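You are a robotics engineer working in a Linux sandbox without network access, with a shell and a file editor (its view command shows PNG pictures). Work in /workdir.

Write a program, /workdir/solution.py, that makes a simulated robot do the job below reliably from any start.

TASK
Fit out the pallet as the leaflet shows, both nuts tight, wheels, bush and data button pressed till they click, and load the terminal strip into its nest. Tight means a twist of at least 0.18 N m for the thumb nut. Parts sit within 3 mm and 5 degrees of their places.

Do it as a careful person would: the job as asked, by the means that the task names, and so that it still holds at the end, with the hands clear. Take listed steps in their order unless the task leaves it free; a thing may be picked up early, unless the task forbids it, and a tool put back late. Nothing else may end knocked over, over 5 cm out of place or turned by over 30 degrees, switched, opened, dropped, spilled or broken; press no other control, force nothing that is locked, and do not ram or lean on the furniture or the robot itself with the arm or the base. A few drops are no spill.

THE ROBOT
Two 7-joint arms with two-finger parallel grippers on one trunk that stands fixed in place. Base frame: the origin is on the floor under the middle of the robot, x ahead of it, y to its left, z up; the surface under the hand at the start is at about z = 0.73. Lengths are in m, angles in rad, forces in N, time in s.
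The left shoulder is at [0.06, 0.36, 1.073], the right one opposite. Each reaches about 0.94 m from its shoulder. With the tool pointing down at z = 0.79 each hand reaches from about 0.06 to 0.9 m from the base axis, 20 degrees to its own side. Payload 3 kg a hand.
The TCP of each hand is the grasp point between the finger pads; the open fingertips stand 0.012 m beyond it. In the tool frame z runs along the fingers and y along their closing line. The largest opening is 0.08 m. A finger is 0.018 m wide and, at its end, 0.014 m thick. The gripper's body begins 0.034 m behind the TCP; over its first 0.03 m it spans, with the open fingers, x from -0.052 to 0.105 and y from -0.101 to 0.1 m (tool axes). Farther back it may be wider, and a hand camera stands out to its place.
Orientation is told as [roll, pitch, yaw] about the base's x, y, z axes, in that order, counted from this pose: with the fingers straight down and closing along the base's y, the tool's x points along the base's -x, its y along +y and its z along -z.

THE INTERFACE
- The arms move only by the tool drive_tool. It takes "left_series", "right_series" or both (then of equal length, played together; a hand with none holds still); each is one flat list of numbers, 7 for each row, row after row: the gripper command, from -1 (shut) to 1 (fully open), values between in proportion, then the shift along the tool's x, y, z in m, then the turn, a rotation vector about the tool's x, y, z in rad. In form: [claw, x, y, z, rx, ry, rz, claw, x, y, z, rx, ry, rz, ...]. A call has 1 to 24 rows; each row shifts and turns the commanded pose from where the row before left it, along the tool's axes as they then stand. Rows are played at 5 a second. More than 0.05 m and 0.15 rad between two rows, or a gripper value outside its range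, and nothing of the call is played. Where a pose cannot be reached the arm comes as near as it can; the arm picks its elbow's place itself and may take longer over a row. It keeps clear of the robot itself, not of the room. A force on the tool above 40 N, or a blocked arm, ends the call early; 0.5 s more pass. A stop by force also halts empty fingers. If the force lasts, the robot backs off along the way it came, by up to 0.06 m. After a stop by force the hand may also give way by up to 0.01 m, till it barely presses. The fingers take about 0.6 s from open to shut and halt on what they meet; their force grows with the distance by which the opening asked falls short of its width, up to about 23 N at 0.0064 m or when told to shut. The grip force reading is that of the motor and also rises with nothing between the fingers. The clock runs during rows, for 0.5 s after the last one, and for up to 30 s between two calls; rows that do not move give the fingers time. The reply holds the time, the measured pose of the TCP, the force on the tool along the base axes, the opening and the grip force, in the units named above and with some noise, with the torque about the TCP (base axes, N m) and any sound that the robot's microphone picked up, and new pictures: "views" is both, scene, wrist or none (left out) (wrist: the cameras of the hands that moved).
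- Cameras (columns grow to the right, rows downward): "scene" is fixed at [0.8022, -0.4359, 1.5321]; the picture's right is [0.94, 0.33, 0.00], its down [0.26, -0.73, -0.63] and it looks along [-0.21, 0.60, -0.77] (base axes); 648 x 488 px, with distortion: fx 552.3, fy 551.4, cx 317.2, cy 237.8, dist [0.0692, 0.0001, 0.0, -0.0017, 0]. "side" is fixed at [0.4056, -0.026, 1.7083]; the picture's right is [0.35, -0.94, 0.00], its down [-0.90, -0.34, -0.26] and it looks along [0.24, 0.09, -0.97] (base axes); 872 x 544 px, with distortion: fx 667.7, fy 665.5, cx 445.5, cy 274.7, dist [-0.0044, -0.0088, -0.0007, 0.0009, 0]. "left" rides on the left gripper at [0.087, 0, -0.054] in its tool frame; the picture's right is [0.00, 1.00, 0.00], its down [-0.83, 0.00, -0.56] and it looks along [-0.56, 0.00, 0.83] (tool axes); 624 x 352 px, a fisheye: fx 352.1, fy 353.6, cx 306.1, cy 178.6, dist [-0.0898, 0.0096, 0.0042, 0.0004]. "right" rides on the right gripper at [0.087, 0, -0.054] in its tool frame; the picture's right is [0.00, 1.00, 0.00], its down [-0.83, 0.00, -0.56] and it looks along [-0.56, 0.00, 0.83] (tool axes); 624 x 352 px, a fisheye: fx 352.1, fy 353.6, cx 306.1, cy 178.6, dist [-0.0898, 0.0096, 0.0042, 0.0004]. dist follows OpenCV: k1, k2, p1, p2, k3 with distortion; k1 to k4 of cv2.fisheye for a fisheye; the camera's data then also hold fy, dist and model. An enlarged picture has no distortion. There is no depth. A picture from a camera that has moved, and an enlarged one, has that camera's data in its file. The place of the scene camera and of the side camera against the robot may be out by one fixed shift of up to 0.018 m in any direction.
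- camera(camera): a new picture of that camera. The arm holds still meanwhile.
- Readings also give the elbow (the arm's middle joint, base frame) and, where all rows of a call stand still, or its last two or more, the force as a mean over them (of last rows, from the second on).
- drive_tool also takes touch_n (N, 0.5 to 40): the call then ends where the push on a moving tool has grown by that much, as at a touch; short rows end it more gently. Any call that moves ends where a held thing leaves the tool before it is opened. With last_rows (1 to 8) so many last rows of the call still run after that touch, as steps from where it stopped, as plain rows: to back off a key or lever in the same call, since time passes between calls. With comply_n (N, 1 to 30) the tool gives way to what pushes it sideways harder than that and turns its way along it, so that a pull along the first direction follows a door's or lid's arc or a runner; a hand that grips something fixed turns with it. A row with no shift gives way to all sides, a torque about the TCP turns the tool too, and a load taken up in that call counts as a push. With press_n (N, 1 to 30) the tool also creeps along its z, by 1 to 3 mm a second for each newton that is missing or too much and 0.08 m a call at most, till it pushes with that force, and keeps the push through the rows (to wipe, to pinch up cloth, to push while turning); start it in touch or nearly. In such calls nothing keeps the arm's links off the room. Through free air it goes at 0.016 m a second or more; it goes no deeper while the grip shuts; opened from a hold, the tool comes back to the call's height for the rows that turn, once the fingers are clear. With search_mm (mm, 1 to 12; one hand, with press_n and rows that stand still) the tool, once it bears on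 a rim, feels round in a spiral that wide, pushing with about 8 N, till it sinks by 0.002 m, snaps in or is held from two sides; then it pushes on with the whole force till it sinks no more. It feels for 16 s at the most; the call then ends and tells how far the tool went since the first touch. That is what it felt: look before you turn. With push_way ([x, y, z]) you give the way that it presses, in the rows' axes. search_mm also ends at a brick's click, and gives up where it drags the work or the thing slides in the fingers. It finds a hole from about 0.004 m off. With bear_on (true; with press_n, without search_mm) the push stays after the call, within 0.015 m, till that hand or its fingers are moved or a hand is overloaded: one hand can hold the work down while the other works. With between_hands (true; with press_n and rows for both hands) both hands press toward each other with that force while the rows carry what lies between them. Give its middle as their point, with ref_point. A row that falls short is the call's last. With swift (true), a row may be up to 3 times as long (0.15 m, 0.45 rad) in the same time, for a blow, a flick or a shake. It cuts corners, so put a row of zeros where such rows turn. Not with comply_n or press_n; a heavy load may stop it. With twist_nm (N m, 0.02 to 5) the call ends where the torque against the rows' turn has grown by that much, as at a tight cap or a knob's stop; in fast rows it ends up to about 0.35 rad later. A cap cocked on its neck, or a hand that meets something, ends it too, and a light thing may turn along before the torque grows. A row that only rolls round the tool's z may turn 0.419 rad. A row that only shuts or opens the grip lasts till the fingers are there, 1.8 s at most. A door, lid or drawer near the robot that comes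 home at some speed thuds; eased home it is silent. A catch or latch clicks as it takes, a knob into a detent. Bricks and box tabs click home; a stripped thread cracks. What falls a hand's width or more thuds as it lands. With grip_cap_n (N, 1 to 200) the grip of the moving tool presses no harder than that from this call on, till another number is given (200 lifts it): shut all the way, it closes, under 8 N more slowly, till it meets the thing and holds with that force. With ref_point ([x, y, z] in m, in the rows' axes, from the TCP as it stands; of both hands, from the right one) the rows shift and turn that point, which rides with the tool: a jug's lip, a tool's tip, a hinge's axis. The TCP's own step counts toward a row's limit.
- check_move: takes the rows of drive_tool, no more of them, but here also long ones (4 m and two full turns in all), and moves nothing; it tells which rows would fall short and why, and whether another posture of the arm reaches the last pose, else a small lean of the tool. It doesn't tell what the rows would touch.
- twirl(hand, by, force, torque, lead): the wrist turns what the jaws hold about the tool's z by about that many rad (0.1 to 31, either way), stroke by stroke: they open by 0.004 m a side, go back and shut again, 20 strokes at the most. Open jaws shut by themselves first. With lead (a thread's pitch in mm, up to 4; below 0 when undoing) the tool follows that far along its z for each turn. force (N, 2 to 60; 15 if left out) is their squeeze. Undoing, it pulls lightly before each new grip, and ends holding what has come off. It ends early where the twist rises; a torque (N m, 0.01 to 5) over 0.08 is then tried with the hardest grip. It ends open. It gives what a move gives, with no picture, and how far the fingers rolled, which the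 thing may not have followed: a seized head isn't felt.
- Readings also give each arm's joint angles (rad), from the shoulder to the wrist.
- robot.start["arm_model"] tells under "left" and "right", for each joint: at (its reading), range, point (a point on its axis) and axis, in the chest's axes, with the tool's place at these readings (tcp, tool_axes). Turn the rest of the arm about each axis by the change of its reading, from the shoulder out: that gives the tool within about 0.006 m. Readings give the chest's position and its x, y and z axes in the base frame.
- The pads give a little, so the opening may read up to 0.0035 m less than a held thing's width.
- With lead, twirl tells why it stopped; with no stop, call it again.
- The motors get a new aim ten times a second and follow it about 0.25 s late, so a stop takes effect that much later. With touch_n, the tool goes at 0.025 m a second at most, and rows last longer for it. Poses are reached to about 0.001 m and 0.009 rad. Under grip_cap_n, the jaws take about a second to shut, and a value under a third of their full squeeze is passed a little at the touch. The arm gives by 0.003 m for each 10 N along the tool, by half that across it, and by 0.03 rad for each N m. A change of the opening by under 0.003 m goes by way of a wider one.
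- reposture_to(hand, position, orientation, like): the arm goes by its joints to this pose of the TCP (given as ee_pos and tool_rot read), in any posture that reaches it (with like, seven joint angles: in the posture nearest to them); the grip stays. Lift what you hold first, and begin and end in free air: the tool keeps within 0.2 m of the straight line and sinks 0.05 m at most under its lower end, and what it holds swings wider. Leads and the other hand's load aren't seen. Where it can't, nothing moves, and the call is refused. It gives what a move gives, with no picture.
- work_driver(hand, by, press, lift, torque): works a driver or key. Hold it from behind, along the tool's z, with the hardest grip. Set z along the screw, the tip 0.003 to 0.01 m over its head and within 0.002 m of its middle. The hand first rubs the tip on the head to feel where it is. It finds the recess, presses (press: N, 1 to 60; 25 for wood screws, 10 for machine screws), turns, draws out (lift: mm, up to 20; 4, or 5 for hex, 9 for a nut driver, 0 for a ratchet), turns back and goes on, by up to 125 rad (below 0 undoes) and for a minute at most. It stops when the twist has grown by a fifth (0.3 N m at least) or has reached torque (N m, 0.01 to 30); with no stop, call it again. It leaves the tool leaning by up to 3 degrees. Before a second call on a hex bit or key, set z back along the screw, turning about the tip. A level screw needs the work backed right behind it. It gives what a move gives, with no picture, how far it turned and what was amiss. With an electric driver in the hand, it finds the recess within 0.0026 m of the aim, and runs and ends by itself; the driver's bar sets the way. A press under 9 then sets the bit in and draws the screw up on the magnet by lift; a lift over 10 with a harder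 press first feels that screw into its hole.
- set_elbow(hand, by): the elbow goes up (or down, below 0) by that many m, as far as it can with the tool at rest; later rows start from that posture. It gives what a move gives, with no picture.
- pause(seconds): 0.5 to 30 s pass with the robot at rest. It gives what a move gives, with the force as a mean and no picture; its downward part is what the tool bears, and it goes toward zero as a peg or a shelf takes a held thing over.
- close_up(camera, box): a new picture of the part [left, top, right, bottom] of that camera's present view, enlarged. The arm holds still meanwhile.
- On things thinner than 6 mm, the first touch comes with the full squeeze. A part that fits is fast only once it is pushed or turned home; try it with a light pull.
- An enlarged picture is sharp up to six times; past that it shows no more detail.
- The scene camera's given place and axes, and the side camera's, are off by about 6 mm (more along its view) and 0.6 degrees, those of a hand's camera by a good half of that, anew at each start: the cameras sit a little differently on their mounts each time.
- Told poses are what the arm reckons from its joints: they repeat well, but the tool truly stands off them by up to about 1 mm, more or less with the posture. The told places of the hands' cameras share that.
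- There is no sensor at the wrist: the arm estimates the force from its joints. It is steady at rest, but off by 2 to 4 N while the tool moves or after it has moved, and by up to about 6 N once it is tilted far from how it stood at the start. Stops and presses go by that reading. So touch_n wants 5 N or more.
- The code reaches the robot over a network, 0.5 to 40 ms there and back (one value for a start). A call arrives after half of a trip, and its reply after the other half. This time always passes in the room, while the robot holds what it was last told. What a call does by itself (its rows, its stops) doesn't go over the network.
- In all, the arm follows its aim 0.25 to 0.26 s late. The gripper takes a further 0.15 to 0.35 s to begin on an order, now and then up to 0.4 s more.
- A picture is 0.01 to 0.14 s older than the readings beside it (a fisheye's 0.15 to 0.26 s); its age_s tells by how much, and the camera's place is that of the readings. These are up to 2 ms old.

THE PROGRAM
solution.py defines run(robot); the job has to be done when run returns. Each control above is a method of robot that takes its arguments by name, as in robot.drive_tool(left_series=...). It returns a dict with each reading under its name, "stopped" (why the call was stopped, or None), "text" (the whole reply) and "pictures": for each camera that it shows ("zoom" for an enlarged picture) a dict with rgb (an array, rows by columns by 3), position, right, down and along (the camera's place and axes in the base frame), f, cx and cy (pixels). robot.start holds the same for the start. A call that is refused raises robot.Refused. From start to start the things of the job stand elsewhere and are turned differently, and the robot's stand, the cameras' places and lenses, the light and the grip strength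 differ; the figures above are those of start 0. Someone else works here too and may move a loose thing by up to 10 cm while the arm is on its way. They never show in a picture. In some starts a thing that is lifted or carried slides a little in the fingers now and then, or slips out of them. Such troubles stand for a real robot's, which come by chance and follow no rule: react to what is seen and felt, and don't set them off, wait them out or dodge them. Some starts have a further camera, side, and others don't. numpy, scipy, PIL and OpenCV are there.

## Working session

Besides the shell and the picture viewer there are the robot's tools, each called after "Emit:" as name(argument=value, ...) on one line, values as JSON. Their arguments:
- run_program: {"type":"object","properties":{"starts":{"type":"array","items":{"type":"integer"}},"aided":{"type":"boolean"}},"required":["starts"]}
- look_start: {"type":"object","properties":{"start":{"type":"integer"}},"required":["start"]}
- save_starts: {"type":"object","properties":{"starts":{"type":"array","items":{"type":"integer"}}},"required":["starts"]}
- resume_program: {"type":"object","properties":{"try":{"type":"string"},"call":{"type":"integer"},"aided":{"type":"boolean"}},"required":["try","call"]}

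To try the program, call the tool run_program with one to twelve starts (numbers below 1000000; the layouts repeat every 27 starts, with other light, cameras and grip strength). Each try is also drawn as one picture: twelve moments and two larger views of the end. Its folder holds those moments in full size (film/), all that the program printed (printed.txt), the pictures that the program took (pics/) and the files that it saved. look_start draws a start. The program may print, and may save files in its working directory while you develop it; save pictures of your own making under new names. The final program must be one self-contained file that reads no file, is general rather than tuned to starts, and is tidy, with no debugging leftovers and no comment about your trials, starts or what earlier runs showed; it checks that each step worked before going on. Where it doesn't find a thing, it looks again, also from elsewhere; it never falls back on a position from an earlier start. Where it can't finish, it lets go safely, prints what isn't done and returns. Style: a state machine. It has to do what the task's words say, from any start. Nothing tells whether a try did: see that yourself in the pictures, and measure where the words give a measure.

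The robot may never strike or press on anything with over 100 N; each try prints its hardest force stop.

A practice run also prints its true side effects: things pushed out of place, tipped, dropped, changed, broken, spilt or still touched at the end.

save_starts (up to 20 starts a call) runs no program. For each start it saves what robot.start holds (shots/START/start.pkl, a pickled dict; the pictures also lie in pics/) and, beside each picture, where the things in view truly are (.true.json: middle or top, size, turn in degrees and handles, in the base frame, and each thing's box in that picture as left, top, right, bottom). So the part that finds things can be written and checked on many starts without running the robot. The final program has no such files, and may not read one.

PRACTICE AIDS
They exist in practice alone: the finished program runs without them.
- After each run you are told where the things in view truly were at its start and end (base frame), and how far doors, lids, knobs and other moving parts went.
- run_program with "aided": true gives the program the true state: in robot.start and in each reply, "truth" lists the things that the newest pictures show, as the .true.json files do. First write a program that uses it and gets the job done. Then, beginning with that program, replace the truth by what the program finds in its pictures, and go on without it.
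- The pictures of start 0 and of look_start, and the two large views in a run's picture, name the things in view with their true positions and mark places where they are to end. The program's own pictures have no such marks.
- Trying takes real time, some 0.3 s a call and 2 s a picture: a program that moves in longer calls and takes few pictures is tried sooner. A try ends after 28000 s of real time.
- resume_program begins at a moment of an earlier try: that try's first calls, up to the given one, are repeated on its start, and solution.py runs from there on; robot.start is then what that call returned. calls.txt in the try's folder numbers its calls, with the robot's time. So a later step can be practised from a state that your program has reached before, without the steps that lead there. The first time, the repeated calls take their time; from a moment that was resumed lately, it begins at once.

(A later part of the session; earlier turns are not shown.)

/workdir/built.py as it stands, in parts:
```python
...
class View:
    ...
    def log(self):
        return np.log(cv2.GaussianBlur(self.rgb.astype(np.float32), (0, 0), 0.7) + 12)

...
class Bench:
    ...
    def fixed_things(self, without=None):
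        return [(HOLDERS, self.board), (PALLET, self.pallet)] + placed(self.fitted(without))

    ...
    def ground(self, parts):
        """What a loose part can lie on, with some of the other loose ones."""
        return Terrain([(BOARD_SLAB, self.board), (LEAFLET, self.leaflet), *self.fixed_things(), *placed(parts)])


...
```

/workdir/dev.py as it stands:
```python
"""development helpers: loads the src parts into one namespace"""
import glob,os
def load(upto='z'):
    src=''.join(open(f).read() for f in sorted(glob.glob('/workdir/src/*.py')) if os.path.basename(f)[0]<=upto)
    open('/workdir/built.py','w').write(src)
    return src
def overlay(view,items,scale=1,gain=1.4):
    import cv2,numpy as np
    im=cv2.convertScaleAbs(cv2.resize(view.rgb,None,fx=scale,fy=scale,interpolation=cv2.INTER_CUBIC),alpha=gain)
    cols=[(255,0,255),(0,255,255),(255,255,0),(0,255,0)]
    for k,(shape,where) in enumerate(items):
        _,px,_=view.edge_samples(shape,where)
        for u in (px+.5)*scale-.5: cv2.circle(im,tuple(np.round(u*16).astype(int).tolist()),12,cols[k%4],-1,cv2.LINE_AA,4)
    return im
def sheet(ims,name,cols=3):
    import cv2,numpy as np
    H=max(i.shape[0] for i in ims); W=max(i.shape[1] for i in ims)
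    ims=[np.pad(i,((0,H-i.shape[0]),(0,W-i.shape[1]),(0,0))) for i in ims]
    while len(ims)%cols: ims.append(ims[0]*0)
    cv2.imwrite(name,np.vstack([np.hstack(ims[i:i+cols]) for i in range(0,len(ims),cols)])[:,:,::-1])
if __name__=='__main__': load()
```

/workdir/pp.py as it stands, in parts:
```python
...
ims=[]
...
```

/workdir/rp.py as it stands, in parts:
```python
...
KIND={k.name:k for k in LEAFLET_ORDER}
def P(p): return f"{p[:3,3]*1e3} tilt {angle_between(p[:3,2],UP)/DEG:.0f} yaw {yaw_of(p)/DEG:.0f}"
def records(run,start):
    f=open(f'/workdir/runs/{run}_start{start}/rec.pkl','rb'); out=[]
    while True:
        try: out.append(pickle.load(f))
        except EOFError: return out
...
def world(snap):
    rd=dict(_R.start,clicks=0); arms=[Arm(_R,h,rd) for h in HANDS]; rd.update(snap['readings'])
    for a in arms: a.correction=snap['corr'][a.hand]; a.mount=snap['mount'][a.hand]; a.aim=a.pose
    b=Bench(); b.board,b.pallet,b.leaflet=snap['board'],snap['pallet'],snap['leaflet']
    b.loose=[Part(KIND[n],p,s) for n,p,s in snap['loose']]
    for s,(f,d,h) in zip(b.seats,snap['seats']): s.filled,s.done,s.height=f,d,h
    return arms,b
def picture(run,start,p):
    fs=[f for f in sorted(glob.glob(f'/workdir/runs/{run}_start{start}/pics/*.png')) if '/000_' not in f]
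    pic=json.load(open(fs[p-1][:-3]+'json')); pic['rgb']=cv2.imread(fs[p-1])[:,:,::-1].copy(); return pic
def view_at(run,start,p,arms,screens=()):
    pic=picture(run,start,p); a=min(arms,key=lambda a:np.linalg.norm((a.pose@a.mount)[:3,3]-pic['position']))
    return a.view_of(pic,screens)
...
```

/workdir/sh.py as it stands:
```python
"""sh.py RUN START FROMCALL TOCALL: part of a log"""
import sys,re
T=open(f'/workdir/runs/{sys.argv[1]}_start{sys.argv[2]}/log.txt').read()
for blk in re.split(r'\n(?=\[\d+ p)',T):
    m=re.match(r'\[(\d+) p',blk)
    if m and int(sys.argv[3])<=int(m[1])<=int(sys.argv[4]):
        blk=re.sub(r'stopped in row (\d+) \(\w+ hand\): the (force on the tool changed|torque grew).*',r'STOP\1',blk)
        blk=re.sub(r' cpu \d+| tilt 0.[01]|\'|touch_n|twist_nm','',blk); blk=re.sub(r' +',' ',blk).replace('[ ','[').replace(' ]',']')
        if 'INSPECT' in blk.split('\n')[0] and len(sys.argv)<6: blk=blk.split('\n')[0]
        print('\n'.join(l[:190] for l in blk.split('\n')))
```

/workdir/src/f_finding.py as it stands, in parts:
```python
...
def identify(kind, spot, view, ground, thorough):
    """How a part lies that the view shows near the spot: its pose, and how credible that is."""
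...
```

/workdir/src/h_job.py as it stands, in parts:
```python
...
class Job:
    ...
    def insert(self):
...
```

```bash
cd /workdir && sed -n 75,256p src/d_arm.py
```

```text
        self.home = pose((0.42, 0.4 * self.side, 1.03), TOOL_DOWN)

    @property
    def pose(self):
        rotation = Rotation.from_euler("xyz", self.readings[self.hand + "_tool_rot"]).as_matrix()
        return pose(self.readings[self.hand + "_ee_pos"], rotation @ TOOL_DOWN)

    @property
    def opening(self):
        return self.readings[self.hand + "_opening"]

    @property
    def force(self):
        return np.array(self.readings[self.hand + "_wrist_force"])

    @property
    def joints(self):
        return np.array(self.readings[self.hand + "_joint angles"])

    @property
    def downward(self):
        """The way down, in the tool's axes."""
        return (-self.aim[2, :3]).tolist()

    def posture(self, poses):
        """For tool poses, with the elbow up: the reach to spare, the last joint's angle and the wrist's place."""
        axis = poses[:, :3, 2]
        flange, elbow = poses[:, :3, 3] - WRIST_BEHIND * axis, self.shoulder
        for _ in range(3):
            aside = unit(square_to(elbow - flange, axis))
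            wrist = flange + WRIST_ASIDE * aside
            span = np.linalg.norm(wrist - self.shoulder, axis=1, keepdims=True)
            along = np.minimum((UPPER_ARM ** 2 - FOREARM ** 2 + span ** 2) / (2 * span), UPPER_ARM)
            outward = (wrist - self.shoulder) / span
            elbow = self.shoulder + along * outward + np.sqrt(UPPER_ARM ** 2 - along ** 2) * unit(square_to(UP, outward))
        inward = unit(square_to(self.shoulder - flange, UP))
        bent = ((unit(wrist - elbow) * axis).sum(1) < math.cos(20 * DEG)) & ((aside * inward).sum(1) > 0.3)
        roll = self.side * np.arctan2((aside * poses[:, :3, 1]).sum(1), (aside * poses[:, :3, 0]).sum(1))
        middle = np.mean(self.roll_range)
        return np.where(bent, UPPER_ARM + FOREARM - span[:, 0], -1), middle + wrap(roll - middle), wrist

    def bearing(self, point):
        return math.atan2(point[1] - self.shoulder[1], point[0] - self.shoulder[0])

    def way(self, goal, shares):
        """Poses on the straight way to the goal, turning the way round that the last joint allows."""
        ends = []
        for end in (self.aim, goal):
            lean = swing(-UP, end[:3, 2])
            _, (roll,), (wrist,) = self.posture(end[None])
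            about = self.bearing(wrist) + self.side * roll
            yaw = about + wrap(yaw_of(lean.T @ end[:3, :3] @ TOOL_DOWN) - about)
            ends.append(np.r_[end[:3, 3], turn_vector(lean), yaw])
        steps = (ends[0] + share * (ends[1] - ends[0]) for share in shares)
        return np.array([pose(step[:3], turn(step[3:6]) @ tool_rotation(step[6])) for step in steps])

    def note(self, reply):
        """Keeps the readings of a reply and counts the clicks heard."""
        self.readings.update({key: value for key, value in reply.items() if key.startswith(HANDS)})
        self.readings["clicks"] += len(re.findall(r"heard: .*(snap|click)", reply["text"]))
        return reply

    def set_opening(self, width):
        self.claw = float(np.clip(width / 0.04 - 1, -1, 1))

    def still(self, count):
        return [[self.claw] + [0.0] * 6] * count

    def rows_to(self, goal, step=LONGEST_SHIFT, turn_step=LONGEST_TURN):
        """Rows that take the commanded pose straight to the goal."""
        start, rows = self.aim, []
        change = difference(goal, start)
        count = max(1, math.ceil(np.linalg.norm(change[:3]) / step), math.ceil(np.linalg.norm(change[3:]) / turn_step))
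        for index in range(1, count + 1):
            local = inverse(self.aim) @ nudged(start, change * index / count)
            rows += self.own_rows([np.r_[local[:3, 3], turn_vector(local[:3, :3])]])
        return rows

    def rows_back(self, start):
        """Rows that undo a roll of up to half a turn about the tool's z, and end at the start."""
        angle = wrap(yaw_of(inverse(start) @ self.aim) - math.pi / 2) + math.pi / 2
        count = math.ceil(abs(angle) / LONGEST_ROLL + 1e-6)
        rows = self.own_rows([[0, 0, 0, 0, 0, -angle / count]] * count)
        return rows + self.rows_to(start)

    def own_rows(self, steps):
        """Rows for shifts and turns along the tool's own axes."""
        steps = np.round(steps, 4)
        for step in steps:
            self.aim = self.aim @ pose(step[:3], turn(step[3:]))
        return [[self.claw, *step] for step in steps.tolist()]

    def play(self, rows, **options):
        """Plays rows. Returns whether they were stopped as the options ask; any other stop is a mishap."""
        for first in range(0, len(rows), MOST_ROWS):
            series = [number for row in rows[first:first + MOST_ROWS] for number in row]
            reply = self.note(self.robot.drive_tool(**{self.hand + "_series": series}, **options))
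            stop = reply["stopped"] or ("out of reach" if "out of reach" in reply["text"] else None)
            if stop or "press_n" in options:
                self.aim = self.pose
            if stop and not (options and re.search("asked|sank|feel|felt|search", stop)):
                raise Mishap(f"the {self.hand} arm was {stop}")
            if stop:
                return True
        return False

    def move(self, *goals, step=LONGEST_SHIFT, settle=0):
        """Moves through free air, then rests for some rows."""
        self.play([row for goal in goals for row in self.rows_to(goal, step)] + self.still(settle))
        if settle:
            error = difference(self.pose, self.aim)
            self.aim = nudged(self.aim, error * (1 if np.linalg.norm(error[:3]) > 1.5 * MM else 0.3))

    def follow(self, waypoints, wall):
        """Goes a longer way and comes to rest; in stages, which are shorter where the elbow nears the wall's y."""
        limit = wall - ELBOW_RADIUS
        while waypoints:
            self.place_elbow(waypoints[:STAGE], limit)
            ys, _ = self.chain.elbow_along(self.joints, waypoints[:STAGE])
            safe = (ys <= ys[0]) | (ys + 0.4 * (ys - ys[0]) < limit - ELBOW_PLAY / 3)
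            count = np.cumprod(safe[1:]).sum()
            if not count:
                raise Mishap(f"the {self.hand} elbow has no room by the wall")
            self.move(*waypoints[:count], settle=3 if count == len(waypoints) else 0)
            waypoints = waypoints[count:]

    def place_elbow(self, waypoints, limit):
        """Swivels the elbow if, on that way, it would come near the limit of its y or stray to one side."""
        def cost(posture, play):
            ys, stray = chain.elbow_along(posture, waypoints)
            return stray + 20 * max(ys.max() + play - limit, 0)

        chain, joints = self.chain, self.joints
        if cost(joints, ELBOW_PLAY) < ELBOW_STRAY:
            return
        bound, choices = max(limit - ELBOW_PLAY, chain.at(joints)[2][1, 1]), [[joints]]
        for sense in (1, -1):
            steps = list(itertools.takewhile(lambda posture: chain.at(posture)[2][1, 1] < bound, chain.swivels(joints, sense)))
            choices += [[joints, *steps[:count + 1]] for count in range(len(steps))]
        goal = {"position": self.aim[:3, 3].tolist(),
                "orientation": Rotation.from_matrix(self.aim[:3, :3] @ TOOL_DOWN).as_euler("xyz").tolist()}
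        for posture in min(choices, key=lambda postures: cost(postures[-1], 1.5 * ELBOW_PLAY) + 0.004 * len(postures))[1:]:
            if np.abs(posture - self.joints).max() > 2 * SWIVEL_STEP:
                break
            try:
                stop = self.note(self.robot.reposture_to(hand=self.hand, like=posture.tolist(), **goal))["stopped"]
            except self.robot.Refused:
                break
            if stop:
                self.aim = self.pose
                raise Mishap(f"the {self.hand} arm was {stop}")

    def feel_to(self, goal, force, step=0.004):
        """Moves to the goal unless something pushes back with that force first. Returns whether it did."""
        way = unit(difference(goal, self.aim)[:3])
        touched = self.play(self.rows_to(goal, step), touch_n=force)
        if touched:
            self.aim = shifted(goal, way * (way @ difference(self.pose, goal)[:3]))
        return touched

    def push_down(self, height, force):
        """Goes straight down to bear with that force on something expected at that height."""
        depth = max(self.aim[2, 3] - height, 0) + force * GIVE_PER_NEWTON + 2 * MM
        return self.feel_to(raised(self.aim, -depth), force, step=0.003)

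    def feel_for_hole(self):
        """Bears down lightly and circles till what is held sinks in."""
        self.play(self.still(2), press_n=9, search_mm=3, push_way=self.downward)

    def work_fingers(self, width):
        self.set_opening(width)
        self.play(self.still(1), grip_cap_n=FULL_SQUEEZE)

    def looking_at(self, point, reach, rotation):
        """The tool's pose, turned so, that has the point in the middle of the picture at that distance."""
        return pose(point - rotation @ apply(self.mount, [0, 0, reach]), rotation)

    def view_of(self, picture, screens=()):
        view = View(picture, self.correction)
        view.screens = [(hand_shape(self.opening), self.pose), *screens]
        return view
```

```bash
cd /workdir && python - <<'EOF'
import glob,re
for run in ('024','026','030','031','032','034','035'):
    out=[]
    for d in sorted(glob.glob(f'runs/{run}_start*'),key=lambda d:int(d.split('start')[1])):
        try: T=open(d+'/log.txt').read()
        except: continue
        ev=[]
        for m in re.finditer(r'MISHAP (.*(left the tool|slipped out).*)',T):
            pre=T[:m.start()]; part=re.findall(r'\n  ([a-z ]+) \[.*->',pre)[-1]; st=re.findall(r'cpu \d+ ([A-Z_]+)',pre)[-1]; ev.append(part[-5:]+':'+st[:3])
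        n=len(re.findall(r' GRASP',T))
        out.append(f"{d.split('start')[1]}({n}){ev or ''}")
    print(run,' '.join(out))
EOF
python - <<'EOF'
import sys; sys.path.insert(0,'/workdir')
from rp import *
import os
R=records('035',326); fs=[os.path.basename(f) for f in sorted(glob.glob('/workdir/runs/035_start326/pics/*.png')) if '/000_' not in f]
last=None
for n,s,a,r in R:
    if n=='identify':
        off=int(fs[s['pics']-1][:3])-s['call']
        if off!=last: print(s['pics'],s['call'],fs[s['pics']-1]); last=off
        if s['pics']>150: break
EOF
```

```text
024 1(13) 2(15) 3(14) 4(14) 5(16) 6(14) 7(14) 8(15) 9(15) 10(3) 11(3)['nest:CAR'] 12(13)
026 13(13) 15(14) 16(14) 18(14) 20(4)['nest:CAR'] 21(15) 22(15)['nest:SET'] 23(12) 24(15) 25(15)
030 20(17)['flag:CAR'] 23(16)
031 14(12) 17(5)['nest:CAR'] 19(17) 26(5) 27(14) 29(16) 32(16) 35(16) 37(16) 38(6) 47(5)['nest:CAR'] 50(14)['wheel:CAR']
032 200(13) 201(0) 202(13) 203(13) 204(14) 205(0) 206(0) 207(14) 208(13) 209(0) 211(0) 212(16)
034 300(3)['dowel:CAR'] 301(16) 302(18)[' :CAR', ' :CAR'] 303(15) 304(13)['nest:CAR'] 305(15) 306(15) 307(19) 309(18) 313(3)[' :CAR'] 314(16) 317(3)
035 320(17) 321(15) 322(21) 323(14) 324(18) 325(14) 326(12)['nest:CAR', 'wheel:CAR'] 327(4) 328(10) 329(19) 330(0) 331(17)[' :SET']
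12 38 046_zoom.png
14 40 049_zoom.png
18 44 054_zoom.png
20 48 059_zoom.png
24 56 069_zoom.png
38 106 1020_zoom.png
39 107 1022_zoom.png
40 108 1024_zoom.png
41 109 102_zoom.png
43 111 110_zoom.png
44 112 114_zoom.png
46 116 127_left.png
51 125 132_zoom.png
52 126 134_zoom.png
54 132 136_zoom.png
56 139 141_zoom.png
58 146 143_zoom.png
61 154 152_zoom.png
65 168 167_right.png
68 174 176_zoom.png
70 179 184_right.png
73 184 193_zoom.png
78 202 208_zoom.png
79 203 213_left.png
81 205 216_left.png
82 206 218_left.png
84 208 223_zoom.png
86 212 237_left.png
90 222 241_zoom.png
112 379 349_zoom.png
113 380 356_zoom.png
115 382 362_zoom.png
116 383 365_zoom.png
118 387 414_zoom.png
119 388 423_zoom.png
121 394 427_zoom.png
139 467 475_zoom.png
140 468 481_zoom.png
141 469 483_zoom.png
142 470 491_zoom.png
144 474 498_zoom.png
145 475 504_zoom.png
146 476 515_zoom.png
147 477 518_left.png
150 487 521_zoom.png
```

```bash
cd /workdir && cat pp.py; sed -i "s|sorted(glob.glob(f'/workdir/runs/{run}_start{start}/pics/\*.png'))|sorted(glob.glob(f'/workdir/runs/{run}_start{start}/pics/*.png'),key=lambda f:int(f.split('/')[-1].split('_')[0]))|" rp.py; grep -n sorted rp.py; python lg.py 035 327 321 322| cut -c1-1500; python sh.py 035 327 85 535 | grep -v "identify: \(data\|bush\|term\|wheel\|thumb\)\|^ \(data\|bush\|term\|flag\|board\|wheel\|thumb\)\|ELBOW" | cut -c1-150 | head -120
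```

```text
"""pp.py RUN START p1 p2 ... : sheet of the program's pictures by log number"""
import sys,glob,cv2,numpy as np,dev
fs=[f for f in sorted(glob.glob(f'/workdir/runs/{sys.argv[1]}_start{sys.argv[2]}/pics/*.png')) if '/000_' not in f]
ims=[]
for p in sys.argv[3:]:
    im=cv2.imread(fs[int(p)-1])[:,:,::-1]; s=400/im.shape[0]
    im=cv2.convertScaleAbs(cv2.resize(im,None,fx=s,fy=s,interpolation=cv2.INTER_AREA),alpha=1.3)[:, :520].copy()
    cv2.putText(im,p,(5,20),0,0.7,(255,255,0),2); ims.append(im)
dev.sheet(ims,'/workdir/v/m.png',min(4,len(ims)))
21:    fs=[f for f in sorted(glob.glob(f'/workdir/runs/{run}_start{start}/pics/*.png'),key=lambda f:int(f.split('/')[-1].split('_')[0])) if '/000_' not in f]
start321 gf ['27.8'] SURV dowL:6 dowL:6 nesL:6 nutL:6 Tt nutR*(17/48) nutL nutL:6 Tt wheL <<263 DROP: DROPPED wheel 11/11 at [795.2 178.5 790.4] tilt 0.2 yaw -75.0>> RECO INSP SURV wheL*(30/32) wheL:6S wheL:20S <<348 INSERT: the left arm was stopped in row 2 (left hand): the force on the tool passed its limit at 4>> RECO INSP SURV <<380 PRESS: the wheel does not click>> RECO INSP SURV wheR(31/0):6 wheL(4/30):6 butR* butL:6 busL <<505 DROP: DROPPED bush 4/5 at [692.4  83.4 801.9] tilt 0.2 yaw -105.0>> RECO INSP SURV DRAG !thud@525 INSP !thud@541 SURV <<556 SEARCH: not found: bush>> RECO INSP SURV <<630 SEARCH: not found: bush>> RECO INSP SURV <<709 SEARCH: not found: bush>> RECO INSP SURV <<783 SEARCH: not found: bush>> RECO INSP SURV <<859 SEARCH: not found: bush>>
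start322 gf ['22.6'] SURV wheL* PULL dowL:6S dowL dowL:6S nesL <<139 DROP: DROPPED nest 1/8 at [829.2 313.4 772.7] tilt 0.2 yaw -0.3>> RECO INSP SURV nesL:6 nutR nutR:6 Tt nutL(22/40) nutL:6 Tt wheL:6S wheL:6 wheL:6S wheL <<373 DROP: DROPPED wheel 7/9 at [807.8  72.8 807.6] tilt 0.2 yaw -108.4>> RECO INSP SURV DRAG INSP SURV DRAG INSP SURV DRAG INSP SURV DRAG INSP SURV wheL:20 <<615 PRESS: the wheel does not click>> RECO INSP SURV butL:6 busL:6 flaL <<688 DROP: DROPPED flag 5/7 at [724.5  99.9 799.4] tilt 0.1 yaw 179.0>> RECO INSP SURV flaL flaL*(18/40) DRAG INSP SURV flaL DRAG INSP SURV flaL <<814 GRASP: the fingers missed the flag>> RECO INSP SURV flaL*(46/50) DRAG INSP SURV DRAG INSP SURV DRAG INSP SURV DRAG INSP SURV flaL* <<1015 SET_DOWN: the left arm was out of reach>> RECO <<1016 CARRY: the left arm was out of reach>> RECO <<1017 CARRY: the left arm was out of reach>> RECO flaR(50/40) flaR(50/45):6S:6S strR* strL strL <<1103 DROP: DROPPED terminal strip 6/6 at [764.  110.6 793.5] tilt 0.2 yaw 179.1>> RECO INSP SURV strL:6 INSP
start327 gf ['42.9'] SURV busR* PULL dowL:6S dowL:6 nesL <<143 DROP: DROPPED nest 18/27 at [770.8 117.  820.2] tilt 18.3 yaw 57.8>> RECO INSP SURV <<194 CHOOSE: there is no way to go on with the nest>> RECO INSP SURV nesL(28/10) <<270 APPROACH: the nest is not where it was>> RECO INSP SURV DRAG INSP SURV <<423 CHOOSE: there is no way to go on with the nest>> RECO INSP SURV DRAG <<472 DRAG: the fingertips did not meet the nest>> RECO INSP SURV DRAG <<527 DRAG: the fingertips did not meet the nest>>
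[102 p31] 149s CHOOSE
 dowel [742.8 195.9 758.] yaw -0.3 left -> (18.5, 30) cost 0.1 w 8.0 play 5 lean 0/0
[102 p31] 149s APPROACH
 p32 look_again: 0.78 [1.5 -0.2 -0.] [0.2 -0. -0.]
[104 p32] 151s GRASP
 [106] l {: 9} [744.5 195.5 769.8] F[-0.5 0.2 0.4] Tz -0.24 op 17.8 
[108 p32] 157s CARRY
 p33 measure_held: [0.1 0.2 0.1] [0.1 1.2 0.] op 6.9 gf 42.9
 p34 measure_pallet: [749.7 60.7 757.2] yaw -0.6 0.84
 target [768.5 90.5 765.6] yaw -105.7 tool z goal 777.5
[111 p34] 159s INSERT
 [113] l {: 6} [768.3 90.2 786.6] F[-2.2 -0.4 1.1] Tz -0.09 op 6.9 STOP4
 [114] l {press_n: 9, search_mm: 3} [766.8 89.8 777.6] F[-0.4 0.5 1.] Tz 0.04 op 7.1 the left tool went since the first touch: [-0.0016, -0.0003, -0.0
[116 p34] 172s CHECK
 p35 measure_pallet: [749.8 60.5 757.2] yaw -0.6 0.82
 p35 measure_seated: dowel 0.74 [0.2 -0.4 -0.3] [0.1 -0.1 -0.]
[117 p35] 172s CHOOSE
 dowel [678. 196.3 758.] tilt 0.2 yaw -0.3 left -> (18.5, -30) cost 0.9 w 8.0 play 5 lean 0/0
[117 p35] 172s APPROACH
 p36 look_again: 0.88 [1.6 -0.7 0.] [0.1 0.2 0.]
[119 p36] 174s GRASP
 [121] l {: 9} [679.7 195.7 770.2] F[-1. -0.3 -0.3] Tz -0.01 op 18.1 
[123 p36] 180s CARRY
 p37 measure_held: [-0.2 0. 0.] [-0.1 1.2 -0.] op 6.9 gf 43.3
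 p38 measure_pallet: [750.2 60.2 757.3] yaw -0.6 0.92
 target [768.4 30. 765.7] yaw -105.5 tool z goal 777.4
[126 p38] 182s INSERT
 [128] l {: 6} [767.8 30. 777.5] F[-1.9 0.1 0.4] Tz 0.0 op 6.9 STOP6
[130 p38] 189s CHECK
 p39 measure_pallet: [750.5 60.1 757.2] yaw -0.5 0.92
 p39 measure_seated: dowel 0.82 [0.1 -0.2 -0.3] [0.4 -0.4 0.]
[131 p39] 189s CHOOSE
 nest [810.6 244.1 746.8] yaw -170.4 left -> (0, 0) cost 6.9 w 56.0 play 5 lean 20/20
[131 p39] 189s APPROACH
 p40 look_again: 0.87 [1. 0.7 0.6] [-0.2 -0.1 -0.1]
[135 p40] 195s GRASP
 [137] l {: 9} [811.7 246.7 756.1] F[-1.7 -0.5 0.1] Tz 0.18 op 65.7 
[143 p40] 0s DROP
 MISHAP DROPPED nest 18/27 at [770.8 117. 820.2] tilt 18.3 yaw 57.8
[143 p40] 210s RECOVER
[143 p40] 210s INSPECT
[145 p41] 212s SURVEY
 p44 identify: nest 0.26 [776.1 123.8 768.2] tilt 4.2 yaw 24.4 from [788.2 113.6]
[174 p59] 251s SEARCH
 p61 identify: nest 0.18 [756. 103.6 809.6] tilt 90.0 yaw 108.4 from [811.2 89.2]
 p63 identify: nest 0.26 [750.5 89.8 800.6] tilt 89.8 yaw -69.3 from [787.9 138.9]
 p65 identify: nest 0.73 [777.2 114.4 781.] tilt 39.0 yaw 24.2 from [789.2 91.9]
 nest [777.2 114.4 781.] tilt 39.0 yaw 24.2 0.73
[194 p65] 295s CHOOSE
 MISHAP there is no way to go on with the nest
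[194 p65] 295s RECOVER
[194 p65] 295s INSPECT
[197 p66] 303s SURVEY
 p69 identify: nest 0.31 [763.6 137.1 769.3] tilt 20.0 yaw 24.7 from [789.1 113.3]
[223 p84] 334s SEARCH
 p86 identify: nest 0.25 [774.9 89. 765.2] tilt 21.7 yaw -154.4 from [809.1 94.]
 p88 identify: nest 0.24 [750.5 89.9 801.2] tilt 89.2 yaw -62.5 from [788.3 139.8]
 p90 identify: nest 0.73 [777. 113.8 780.8] tilt 38.9 yaw 24.2 from [790.2 91.]
 p91 identify: nest -0.03 [577.5 145.2 747.1] tilt 15.7 yaw -177.2 from [579.1 143.]
 p93 identify: nest 0.13 [759.3 136.3 766.8] yaw -145.1 from [780.8 147.9]
 p95 identify: nest 0.33 [766.2 113.6 785.5] tilt 93.4 yaw 34.1 from [783.7 151.9]
 p100 identify: nest 0.61 [679.7 28.9 876.9] tilt 37.8 yaw 115.1 from [799.8 127.9]
 nest [679.7 28.9 876.9] tilt 37.8 yaw 115.1 0.61
[270 p100] 426s CHOOSE
 nest [679.7 28.9 876.9] tilt 37.8 yaw 115.1 left -> (0, 0) cost 4.1 w 56.0 play 5 lean 28/10
[270 p100] 426s APPROACH
 p101 identify: nest 0.12 [687. 34.9 785.] tilt 90.0 yaw 116.7 from [679.7 28.9]
 p101 look_again: 0.04 [7.3 5.9 -91.8] [-77.9 80. -105.]
 MISHAP the nest is not where it was
[275 p101] 440s RECOVER
[275 p101] 440s INSPECT
[278 p102] 447s SURVEY
 p105 identify: nest 0.32 [767.4 132.1 765.] tilt 19.1 yaw 24.8 from [789.7 113.3]
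[306 p120] 481s SEARCH
 p122 identify: nest 0.31 [776.7 106.6 774.3] tilt 21.4 yaw 31.2 from [809.9 91.1]
 p124 identify: nest 0.25 [745.2 99.4 786.6] tilt 92.1 yaw -47.1 from [787.9 138.]
 p126 identify: nest 0.75 [777.3 113.9 781.] tilt 38.9 yaw 24.2 from [789.6 91.4]
 p127 identify: nest 0.23 [575.3 143.1 745.2] tilt 14.1 yaw 177.3 from [578.6 141.]
 p129 identify: nest 0.10 [724.6 135. 787.2] tilt 90.0 yaw 90.4 from [780.8 147.9]
 p131 identify: nest 0.26 [764.5 112. 782.1] tilt 90.0 yaw -83.2 from [787.5 146.3]
 p133 identify: nest 0.16 [768.3 61.9 784.1] tilt 90.0 yaw -117.9 from [788.6 130.8]
 p137 identify: nest 0.33 [759.2 104. 785.] tilt 90.0 yaw 75.3 from [801.7 126.8]
 p139 identify: nest 0.07 [742.9 118.8 814.7] tilt 88.4 yaw -142.4 from [805. 99.7]
 p141 identify: nest 0.14 [743. 178.5 760.5] yaw 171.1 from [764.1 155.1]
 p143 identify: nest 0.82 [775.9 113. 778.8] tilt 39.0 yaw 24.1 from [790.5 84.7]
 nest [775.9 113. 778.8] tilt 39.0 yaw 24.1 0.44
[377 p145] 621s CHOOSE
 DRAG nest [775.9 113. 778.8] tilt 39.0 yaw 24.1 left from [752.4 153.7 813.2] tilt 180.0 yaw 150.0 by [-12.5 21.7 0.] cost 20.4
[377 p145] 621s DRAG
 [382] l {: 6} [752.5 153.4 817.8] F[-0.5 -0.7 1.7] Tz -0.18 op 0.0 STOP7
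 [383] l {press_n: 7} [749.4 159. 813.9] F[0.8 -0.5 1.2] Tz 0.06 op 0.0 
 [384] l {press_n: 7} [745.9 164.9 809.3] F[-1.5 0.1 -0.1] Tz -0.15 op 0.0 
 [385] l {press_n: 7} [743.4 170.1 803.7] F[-0.4 0.4 1.7] Tz 0.02 op 0.0 
 [386] l {press_n: 7} [740. 174.9 799.9] F[0. 0.1 3.2] Tz -0.2 op 0.0 
[387 p145] 640s INSPECT
[389 p146] 641s SURVEY
 p149 identify: nest 0.34 [766. 130.4 773.9] tilt 19.1 yaw -163.9 from [785.1 120.8]
 p157 identify: nest 0.13 [771.1 170.4 760.2] tilt 8.7 yaw 87.1 from [765.8 170.9]
 p163 identify: nest 0.30 [758.7 149.8 761.8] yaw -159.7 from [780.9 173.9]
[417 p166] 677s SEARCH
 p168 identify: nest 0.61 [846.9 182.8 573.1] tilt 102.1 yaw -162.2 from [767.3 174.9]
 nest [846.9 182.8 573.1] tilt 102.1 yaw -162.2 0.61
[423 p168] 694s CHOOSE
 MISHAP there is no way to go on with the nest
[423 p168] 694s RECOVER
[423 p168] 694s INSPECT
[425 p169] 699s SURVEY
 p172 identify: nest 0.34 [767.7 129.6 771.5] tilt 18.6 yaw -163.3 from [784.8 121.4]
 p180 identify: nest 0.08 [763.3 146.1 785.] tilt 90.0 yaw 64.4 from [775.4 164.4]
 p186 identify: nest 0.23 [761.2 155.3 762.2] yaw -160.8 from [782.3 175.5]
[453 p189] 737s SEARCH
 p192 identify: nest 0.29 [757.9 120.5 772.9] yaw -160.0 from [787.7 141.2]
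 p194 identify: nest 0.75 [774. 122.9 781.] tilt 36.7 yaw 14.1 from [785.4 91.4]
 nest [774. 122.9 781.] tilt 36.7 yaw 14.1 0.75
[472 p194] 780s CHOOSE
 DRAG nest [774. 122.9 781.] tilt 36.7 yaw 14.1 left from [762.1 167.4 807.3] tilt 180.0 yaw 135.0 by [-16.8 62.8 0.] cost 15.2
[472 p194] 780s DRAG
 [474] l {: 6} [763.5 167.5 798.9] F[0.1 0.3 3.2] Tz -0.12 op 0.0 
 MISHAP the fingertips did not meet the nest
[474 p194] 791s RECOVER
```

```bash
cd /workdir && sed -i "s|sorted(glob.glob(f'/workdir/runs/{sys.argv\[1\]}_start{sys.argv\[2\]}/pics/\*.png'))|sorted(glob.glob(f'/workdir/runs/{sys.argv[1]}_start{sys.argv[2]}/pics/*.png'),key=lambda f:int(f.split('/')[-1].split('_')[0]))|" pp.py; cat > t29.py <<'EOF'
"""t29.py RUN START p...: identify again on those close-ups, with overlays"""
from rp import *
run,s=sys.argv[1],int(sys.argv[2]); R=records(run,s); ims=[]
for p in map(int,sys.argv[3:]):
    name,snap,args,res=[r for r in R if r[0]=='identify' and r[1]['pics']==p][0]
    kind=KIND[args[0][1]]; spot=args[1][1]; arms,b=world(snap); v=view_at(run,s,p,arms,b.fixed_things())
    known=[q for q in b.loose if q.score>.8]; t=time.time(); w,sc=identify(kind,spot,v,b.ground(known),True)
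    print(p,'old',P(res[1][0][1]),f'{res[1][1][1]:.2f} new',P(w),f'{sc:.2f} {time.time()-t:.0f}s',[t['centre'] for t in snap['truth'] if kind.name.split()[-1] in t['name']])
    im=cv2.resize(dev.overlay(v,[(kind.shape,w)]),(420,420)); cv2.putText(im,str(p),(5,20),0,.6,(255,255,0),2); ims.append(im)
dev.sheet(ims,'v/m.png',4)
EOF
export OMP_NUM_THREADS=1; python t29.py 035 327 44 61 63 65 100 149 168 192
```

```text
44 old [776.1 123.8 768.2] tilt 4 yaw 24 0.26 new [776.1 123.8 768.2] tilt 4 yaw 24 0.20 4s [[0.777, 0.114, 0.782]]
61 old [756.  103.6 809.6] tilt 90 yaw 108 0.18 new [756.  103.6 809.6] tilt 90 yaw 108 0.18 4s [[0.777, 0.114, 0.782]]
63 old [750.5  89.8 800.6] tilt 90 yaw -69 0.26 new [750.5  89.8 800.6] tilt 90 yaw -69 0.20 4s [[0.777, 0.114, 0.782]]
65 old [777.2 114.4 781. ] tilt 39 yaw 24 0.73 new [777.2 114.4 781. ] tilt 39 yaw 24 0.73 4s [[0.777, 0.114, 0.782]]
100 old [679.7  28.9 876.9] tilt 38 yaw 115 0.61 new [679.7  28.9 876.9] tilt 38 yaw 115 0.61 4s [[0.777, 0.114, 0.782]]
149 old [766.  130.4 773.9] tilt 19 yaw -164 0.34 new [766.  130.4 773.9] tilt 19 yaw -164 0.28 4s [[0.774, 0.123, 0.782]]
168 old [846.9 182.8 573.1] tilt 102 yaw -162 0.61 new [773.  169.5 759.9] tilt 0 yaw -91 0.16 3s [[0.774, 0.123, 0.782]]
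192 old [757.9 120.5 772.9] tilt 0 yaw -160 0.29 new [757.9 120.5 772.9] tilt 0 yaw -160 0.29 4s [[0.774, 0.123, 0.782]]
```

View /workdir/v/m.png

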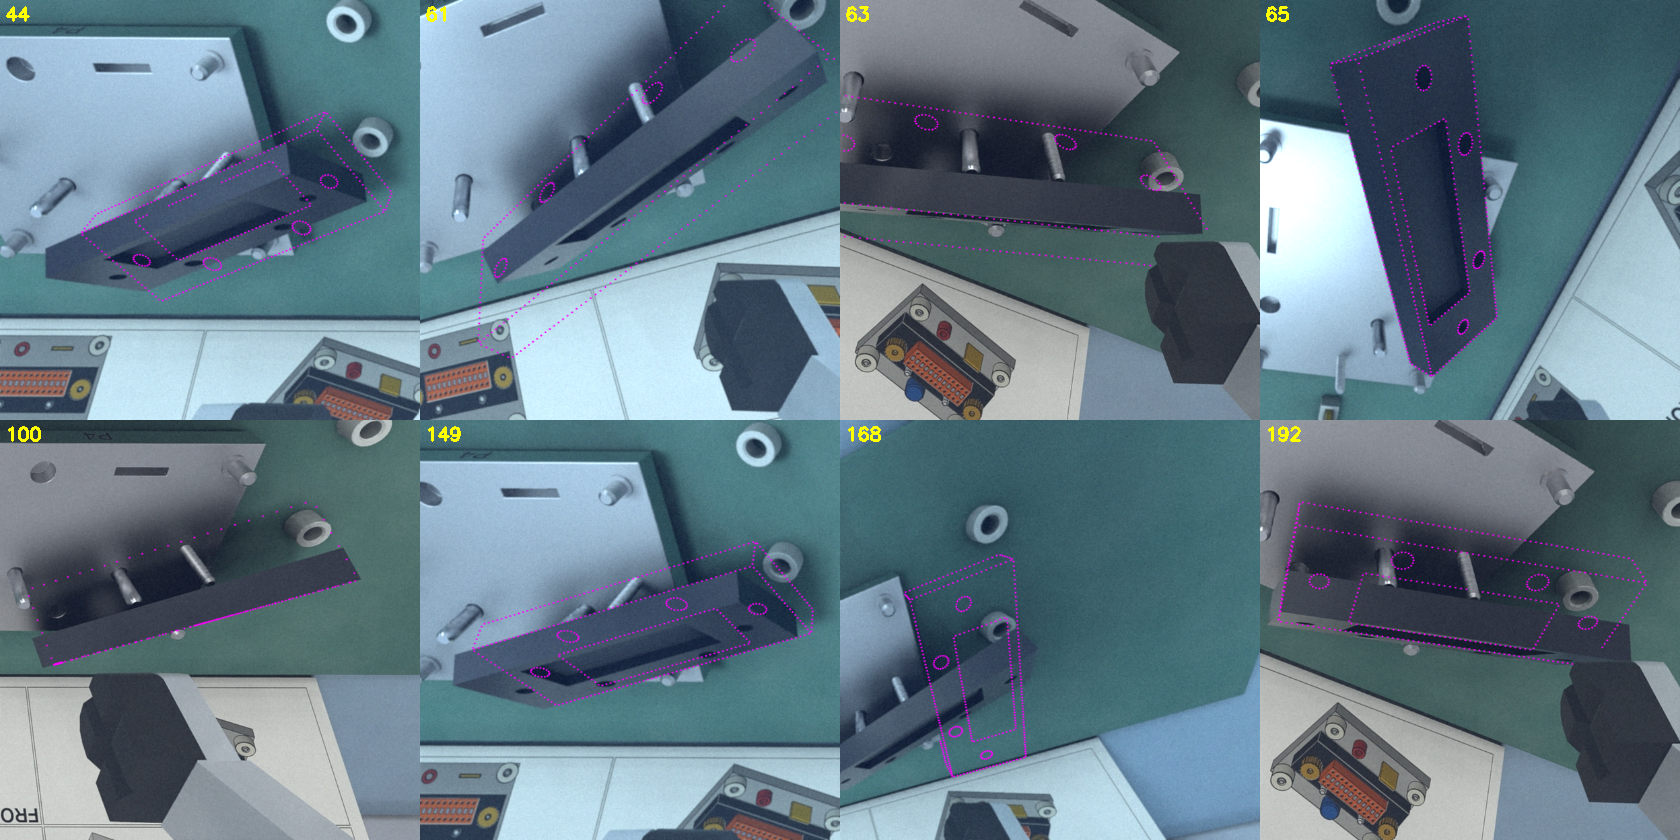

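```bash
cd /workdir && python sh.py 035 321 325 420 | grep -v "identify\|^ \(data\|bush\|term\|flag\|board\|thumb\)\|ELBOW" | cut -c1-210; echo ------; python sh.py 035 322 590 650 | grep -v "identify\|^ \(data\|bush\|term\|flag\|board\|thumb\)\|ELBOW" | cut -c1-210
```

```text
[328 p77] 518s CARRY
 p78 measure_held: [0.4 -0.4 0.1] [-0.2 1.2 -0.] op 25.2 gf 28.0
 p79 measure_pallet: [741.8 109. 757.2] yaw 0.4 0.96
 target [795.4 178.3 765.9] yaw -105.2 tool z goal 774.8
[332 p79] 522s INSERT
 [334] l {: 6} [795.7 179.3 785.2] F[0.5 -0.2 2.2] Tz 0.12 op 25.2 STOP4
 [335] l {press_n: 9, search_mm: 3} [794.7 179.1 774.7] F[-1.3 -0.1 3.1] Tz 0.09 op 25.2 the left tool went since the first touch: [-0.001, 0.0, -0.0104] | heard: snap | stopped in row 2 (le
[337 p79] 531s CHECK
 p80 measure_pallet: [741. 109.7 757.] yaw 0.1 0.91
 p80 measure_seated: wheel 0.91 [-0.2 0.1 0.] [-0.4 -1. -0.]
[338 p80] 531s CHOOSE
 wheel [614.5 -63.3 745.8] yaw 0.0 left -> (54, -69) cost 1.7 w 26.0 play 5 lean 10/10
[338 p80] 531s APPROACH
 p81 look_again: 0.99 [0.2 -0.4 0.2] [0. 0. 0.]
[341 p81] 535s GRASP
 [343] l {: 9} [613.7 -63.8 756.2] F[0.6 -0.7 2.4] Tz 0.24 op 36.0 
[345 p81] 541s CARRY
 p82 measure_held: [0.5 -0.4 -0.2] [0.2 0.8 -0.] op 24.7 gf 28.1
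 p83 measure_pallet: [740.9 109.3 757.1] yaw -0.0 0.89
 target [794.9 40.3 765.8] yaw -104.8 tool z goal 775.7
[348 p83] 544s INSERT
 [350] l {: 6} [794.5 40.5 787.6] F[-0.7 1.1 4.3] Tz 0.19 op 24.7 STOP4
 [351] l {press_n: 9, search_mm: 3} [793.2 41.1 776.] F[-0.9 0. 4.3] Tz 0.08 op 24.7 the left tool went since the first touch: [-0.0013, 0.0005, -0.0114] | stopped in row 2 (left hand): it s
 [352] l {: 12} [793.4 41. 776.] F[-5.1 1.6 12.8] Tz 0.09 op 24.7 
 [353] l {: 20} [794.3 40.8 775.] F[-13.3 6.2 24.6] Tz 0.13 op 24.7 
 [355] l {} [794. 40.9 771.9] F[-2.1 -0.3 2.4] Tz 0.09 op 30.6 stopped in row 2 (left hand): the force on the tool passed its limit at 40 N (the readings are from after the 
 MISHAP the left arm was stopped in row 2 (left hand): the force on the tool passed its limit at 40 N (the readings are from after the stop); the commanded pose is now the measured one
[355 p83] 554s RECOVER
[357 p83] 557s INSPECT
[359 p84] 559s SURVEY
 wheel [563.1 400.4 743.2] tilt 33.6 yaw -89.6 0.95
 wheel [562.9 226.2 742.3] tilt 31.3 yaw -91.0 0.93
[380 p94] 584s CHOOSE
[380 p94] 584s PRESS
 [386] l {: 12} [801.3 37.7 786.] F[-5.6 2.7 10.5] Tz 0.19 op 10.2 
 [387] l {: 22} [801.6 37.5 785.8] F[-13.6 5.4 25.6] Tz 0.13 op 10.2 
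 MISHAP the wheel does not click
[388 p94] 600s RECOVER
[388 p94] 600s INSPECT
[390 p95] 602s SURVEY
 wheel [563. 400.7 743.1] tilt 33.8 yaw -89.6 0.96
 wheel [562.8 226.5 742.3] tilt 31.2 yaw -90.9 0.93
[408 p105] 626s CHOOSE
[408 p105] 626s PRESS
 [414] l {: 12} [799.5 36.3 785.9] F[-1.7 -0.6 2.7] Tz 0.26 op 9.9 STOP7
 [415] l {: 22} [799.8 36.3 785.8] F[-5.8 1.7 15.] Tz 0.26 op 9.9 
[416 p105] 642s CHOOSE
 wheel [562.8 226.5 742.3] tilt 31.2 yaw -90.9 right -> (-54, -69) cost 4.5 w 26.0 play 5 lean 31/0
[416 p105] 642s APPROACH
 p106 look_again: 1.00 [-1.4 -1.6 -0.4] [0.2 -1.4 0.1]
------
[599 p178] 937s CHOOSE
 wheel [870.9 127.5 745.7] yaw 0.0 left -> (54, -69) cost 7.6 w 26.0 play 5 lean 20/20
[599 p178] 937s APPROACH
 p179 look_again: 0.99 [1.2 0.1 0.5] [-0. 0. 0.]
[602 p179] 948s GRASP
 [604] l {: 9} [870. 127.5 757.1] F[-2.9 0.4 0.5] Tz 0.0 op 35.6 
[606 p179] 954s CARRY
 p180 measure_held: [-0.4 0.2 0.1] [-0.1 -0.9 -0.] op 24.7 gf 23.4
 p181 measure_pallet: [767.8 108.1 757.] yaw -1.3 0.94
 target [820.2 37.9 765.7] yaw 88.8 tool z goal 776.5
[609 p181] 956s INSERT
 [611] l {: 6} [818.5 38.3 776.6] F[-1. 0.7 0.1] Tz 0.06 op 24.7 STOP7
 [612] l {: 12} [818.7 38.2 776.5] F[-6.5 3.3 9.4] Tz 0.05 op 24.7 
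 [613] l {: 20} [818.8 38.1 776.4] F[-8.9 6.2 19.1] Tz -0.04 op 24.7 
[615 p181] 966s PRESS
 [617] l {: 12} [823.9 38.4 786.8] F[-1.9 3.6 9.7] Tz -0.07 op 9.4 
 [618] l {: 22} [824.1 38.3 786.7] F[-8.3 6.3 22.] Tz -0.14 op 9.4 
 MISHAP the wheel does not click
[619 p181] 972s RECOVER
[619 p181] 972s INSPECT
[624 p182] 979s SURVEY
[640 p190] 1002s CHOOSE
[640 p190] 1002s PRESS
 [646] l {: 12} [823.7 36.8 786.7] F[-5. 2.8 9.6] Tz -0.08 op 10.3 
 [647] l {: 22} [823.7 36.8 786.6] F[-7.1 4.1 21.3] Tz -0.1 op 10.3 
[648 p190] 1018s CHOOSE
[648 p190] 1018s APPROACH
 p191 look_again: 0.77 [0.7 1.6 0.8] [-0. 0. 0.]
```

```bash
cd /workdir && python sh.py 035 322 1000 1030 | grep -v "identify\|^ \(data\|bush\|term\|board\|thumb\)" | cut -c1-250; echo ------; python sh.py 035 320 902 930 | grep -v "identify\|^ \(data\|bush\|term\|flag\|board\|thumb\)" | cut -c1-250; grep -n "out of reach" runs/035_start32[02]/log.txt | cut -c1-400
```

```text
[1005 p301] 1506s CHOOSE
 flag [665.6 151.9 742.] tilt 90.0 yaw 106.1 left -> spot [664.4 -59.5 742.] tilt 90.0 yaw -90.0 cost 47.4 w 26.0 play 5 lean 10/10
[1005 p301] 1506s APPROACH
 p302 look_again: 0.70 [0.3 1.3 -0.1] [0. -0. 0.1]
[1008 p302] 1512s GRASP
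 [1010] l {: 9} [665.5 137.8 755.5] F[-2.2 0.3 1.3] Tz 0.0 op 36.2 
[1012 p302] 1520s CARRY
 p303 measure_held: [-6.5 0. 8.1] [-0.3 -35.9 0.4] op 24.8 gf 23.2
[1015 p303] 1523s SET_DOWN
 [1016] l {} [663.8 -76.5 773.6] F[-1.2 0.9 0.] Tz -0.11 op 24.8 left hand out of reach, approached as far as the arm can: row 3 (row 3: the arm is stretched; short by 0.003 m
 [1016] PRED left from 187 pred 123 got 149 q [0.5 1.1 0.2 1.1 -0.4 1.1 -0.7] -> [0.7 1.4 0.1 0.4 -0.4 1.6 -0.8]
 MISHAP the left arm was out of reach
[1016 p303] 1525s RECOVER
[1016 p303] 1525s CARRY
 [1017] l {} [662.1 -75.7 779.1] F[-1.2 1.5 1.2] Tz -0.1 op 24.8 left hand out of reach, approached as far as the arm can: row 2 (row 2: the arm is stretched; short by 0.006 m
 [1017] PRED left from 149 pred 134 got 146 q [0.7 1.4 0.1 0.4 -0.4 1.6 -0.8] -> [0.7 1.4 -0. 0.6 -0.3 1.5 -0.8]
 MISHAP the left arm was out of reach
[1017 p303] 1526s RECOVER
[1017 p303] 1526s CARRY
 [1018] l {} [660.5 -74.4 778.8] F[-0.6 -0.2 1.9] Tz -0.03 op 24.8 left hand out of reach, approached as far as the arm can: row 1 (row 1: the arm is stretched; short by 0.006 m
 [1018] PRED left from 146 pred 184 got 144 q [0.7 1.4 -0. 0.6 -0.3 1.5 -0.8] -> [0.8 1.4 -0.1 0.6 -0.2 1.5 -0.8]
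 MISHAP the left arm was out of reach
[1018 p303] 1527s RECOVER
[1018 p303] 1527s CARRY
 p304 measure_held: None op 25.0 gf 22.9
[1020 p304] 1529s SET_DOWN
 [1022] l {: 6} [643.8 30.1 755.2] F[-1.4 0.2 1.] Tz 0.03 op 24.8 STOP7
 p305 look_again: 0.74 [0.3 -0.8 -0.1] [0. 0. -0.1]
[1025 p305] 1535s CHOOSE
 flag [643.6 51.7 741.9] tilt 90.0 yaw 134.3 right -> (-50, 24) cost 17.8 w 26.0 play 5 lean 50/40
[1025 p305] 1535s APPROACH
 [1027] ELBOW left [17.5 29.1 137.1] -> [17.6 29.6 137.2] dq 0.037 dp [0.1 0.2 0.4] t 1540.0 
 [1028] ELBOW left [17.6 29.6 137.2] -> [18. 30.4 137.2] dq 0.012 dp [0.1 -0. 0.5] t 1541.0 
 [1029] ELBOW left [18. 30.4 137.2] -> [18.2 30.9 137.2] dq 0.036 dp [0.2 0.4 0.5] t 1541.9 
 [1030] ELBOW left [18.2 30.9 137.2] -> [18.4 31.4 137.2] dq 0.060 dp [0.1 0.3 0.5] t 1542.9 
 [1031] ELBOW left [18.4 31.4 137.2] -> [18.8 32.3 137.1] dq 0.006 dp [0.3 0.1 0.7] t 1543.8 
 p306 look_again: 0.94 [1.2 2.9 1.5] [5. 0.2 0.2]
------
[902 p236] 1457s SEARCH
 [949] l {} [796.9 55.2 985.9] F[1.5 -0.1 0.2] Tz -0.01 op 79.8 left hand out of reach, approached as far as the arm can: row 7 (row 7: the arm is stretched; short by 0.008 m
 MISHAP the left arm was out of reach
runs/035_start320/log.txt:688:    [949] l {} [796.9  55.2 985.9] F[ 1.5 -0.1  0.2] Tz -0.01 op 79.8 left hand out of reach, approached as far as the arm can: row 7 (row 7: the arm is stretched; short by 0.008 m
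runs/035_start320/log.txt:689:  MISHAP the left arm was out of reach
runs/035_start320/log.txt:705:    [1014] l {} [796.6  55.6 985.7] F[-0.6 -0.5  0.6] Tz 0.05 op 79.8 left hand out of reach, approached as far as the arm can: row 7 (row 7: the arm is stretched; short by 0.007 m
runs/035_start320/log.txt:706:  MISHAP the left arm was out of reach
runs/035_start322/log.txt:739:    [1016] l {} [663.8 -76.5 773.6] F[-1.2  0.9  0. ] Tz -0.11 op 24.8 left hand out of reach, approached as far as the arm can: row 3 (row 3: the arm is stretched; short by 0.003 m
runs/035_start322/log.txt:741:  MISHAP the left arm was out of reach
runs/035_start322/log.txt:744:    [1017] l {} [662.1 -75.7 779.1] F[-1.2  1.5  1.2] Tz -0.1 op 24.8 left hand out of reach, approached as far as the arm can: row 2 (row 2: the arm is stretched; short by 0.006 m
runs/035_start322/log.txt:746:  MISHAP the left arm was out of reach
runs/035_start322/log.txt:749:    [1018] l {} [660.5 -74.4 778.8] F[-0.6 -0.2  1.9] Tz -0.03 op 24.8 left hand out of reach, approached as far as the arm can: row 1 (row 1: the arm is stretched; short by 0.006 m
runs/035_start322/log.txt:751:  MISHAP the left arm was out of reach
```

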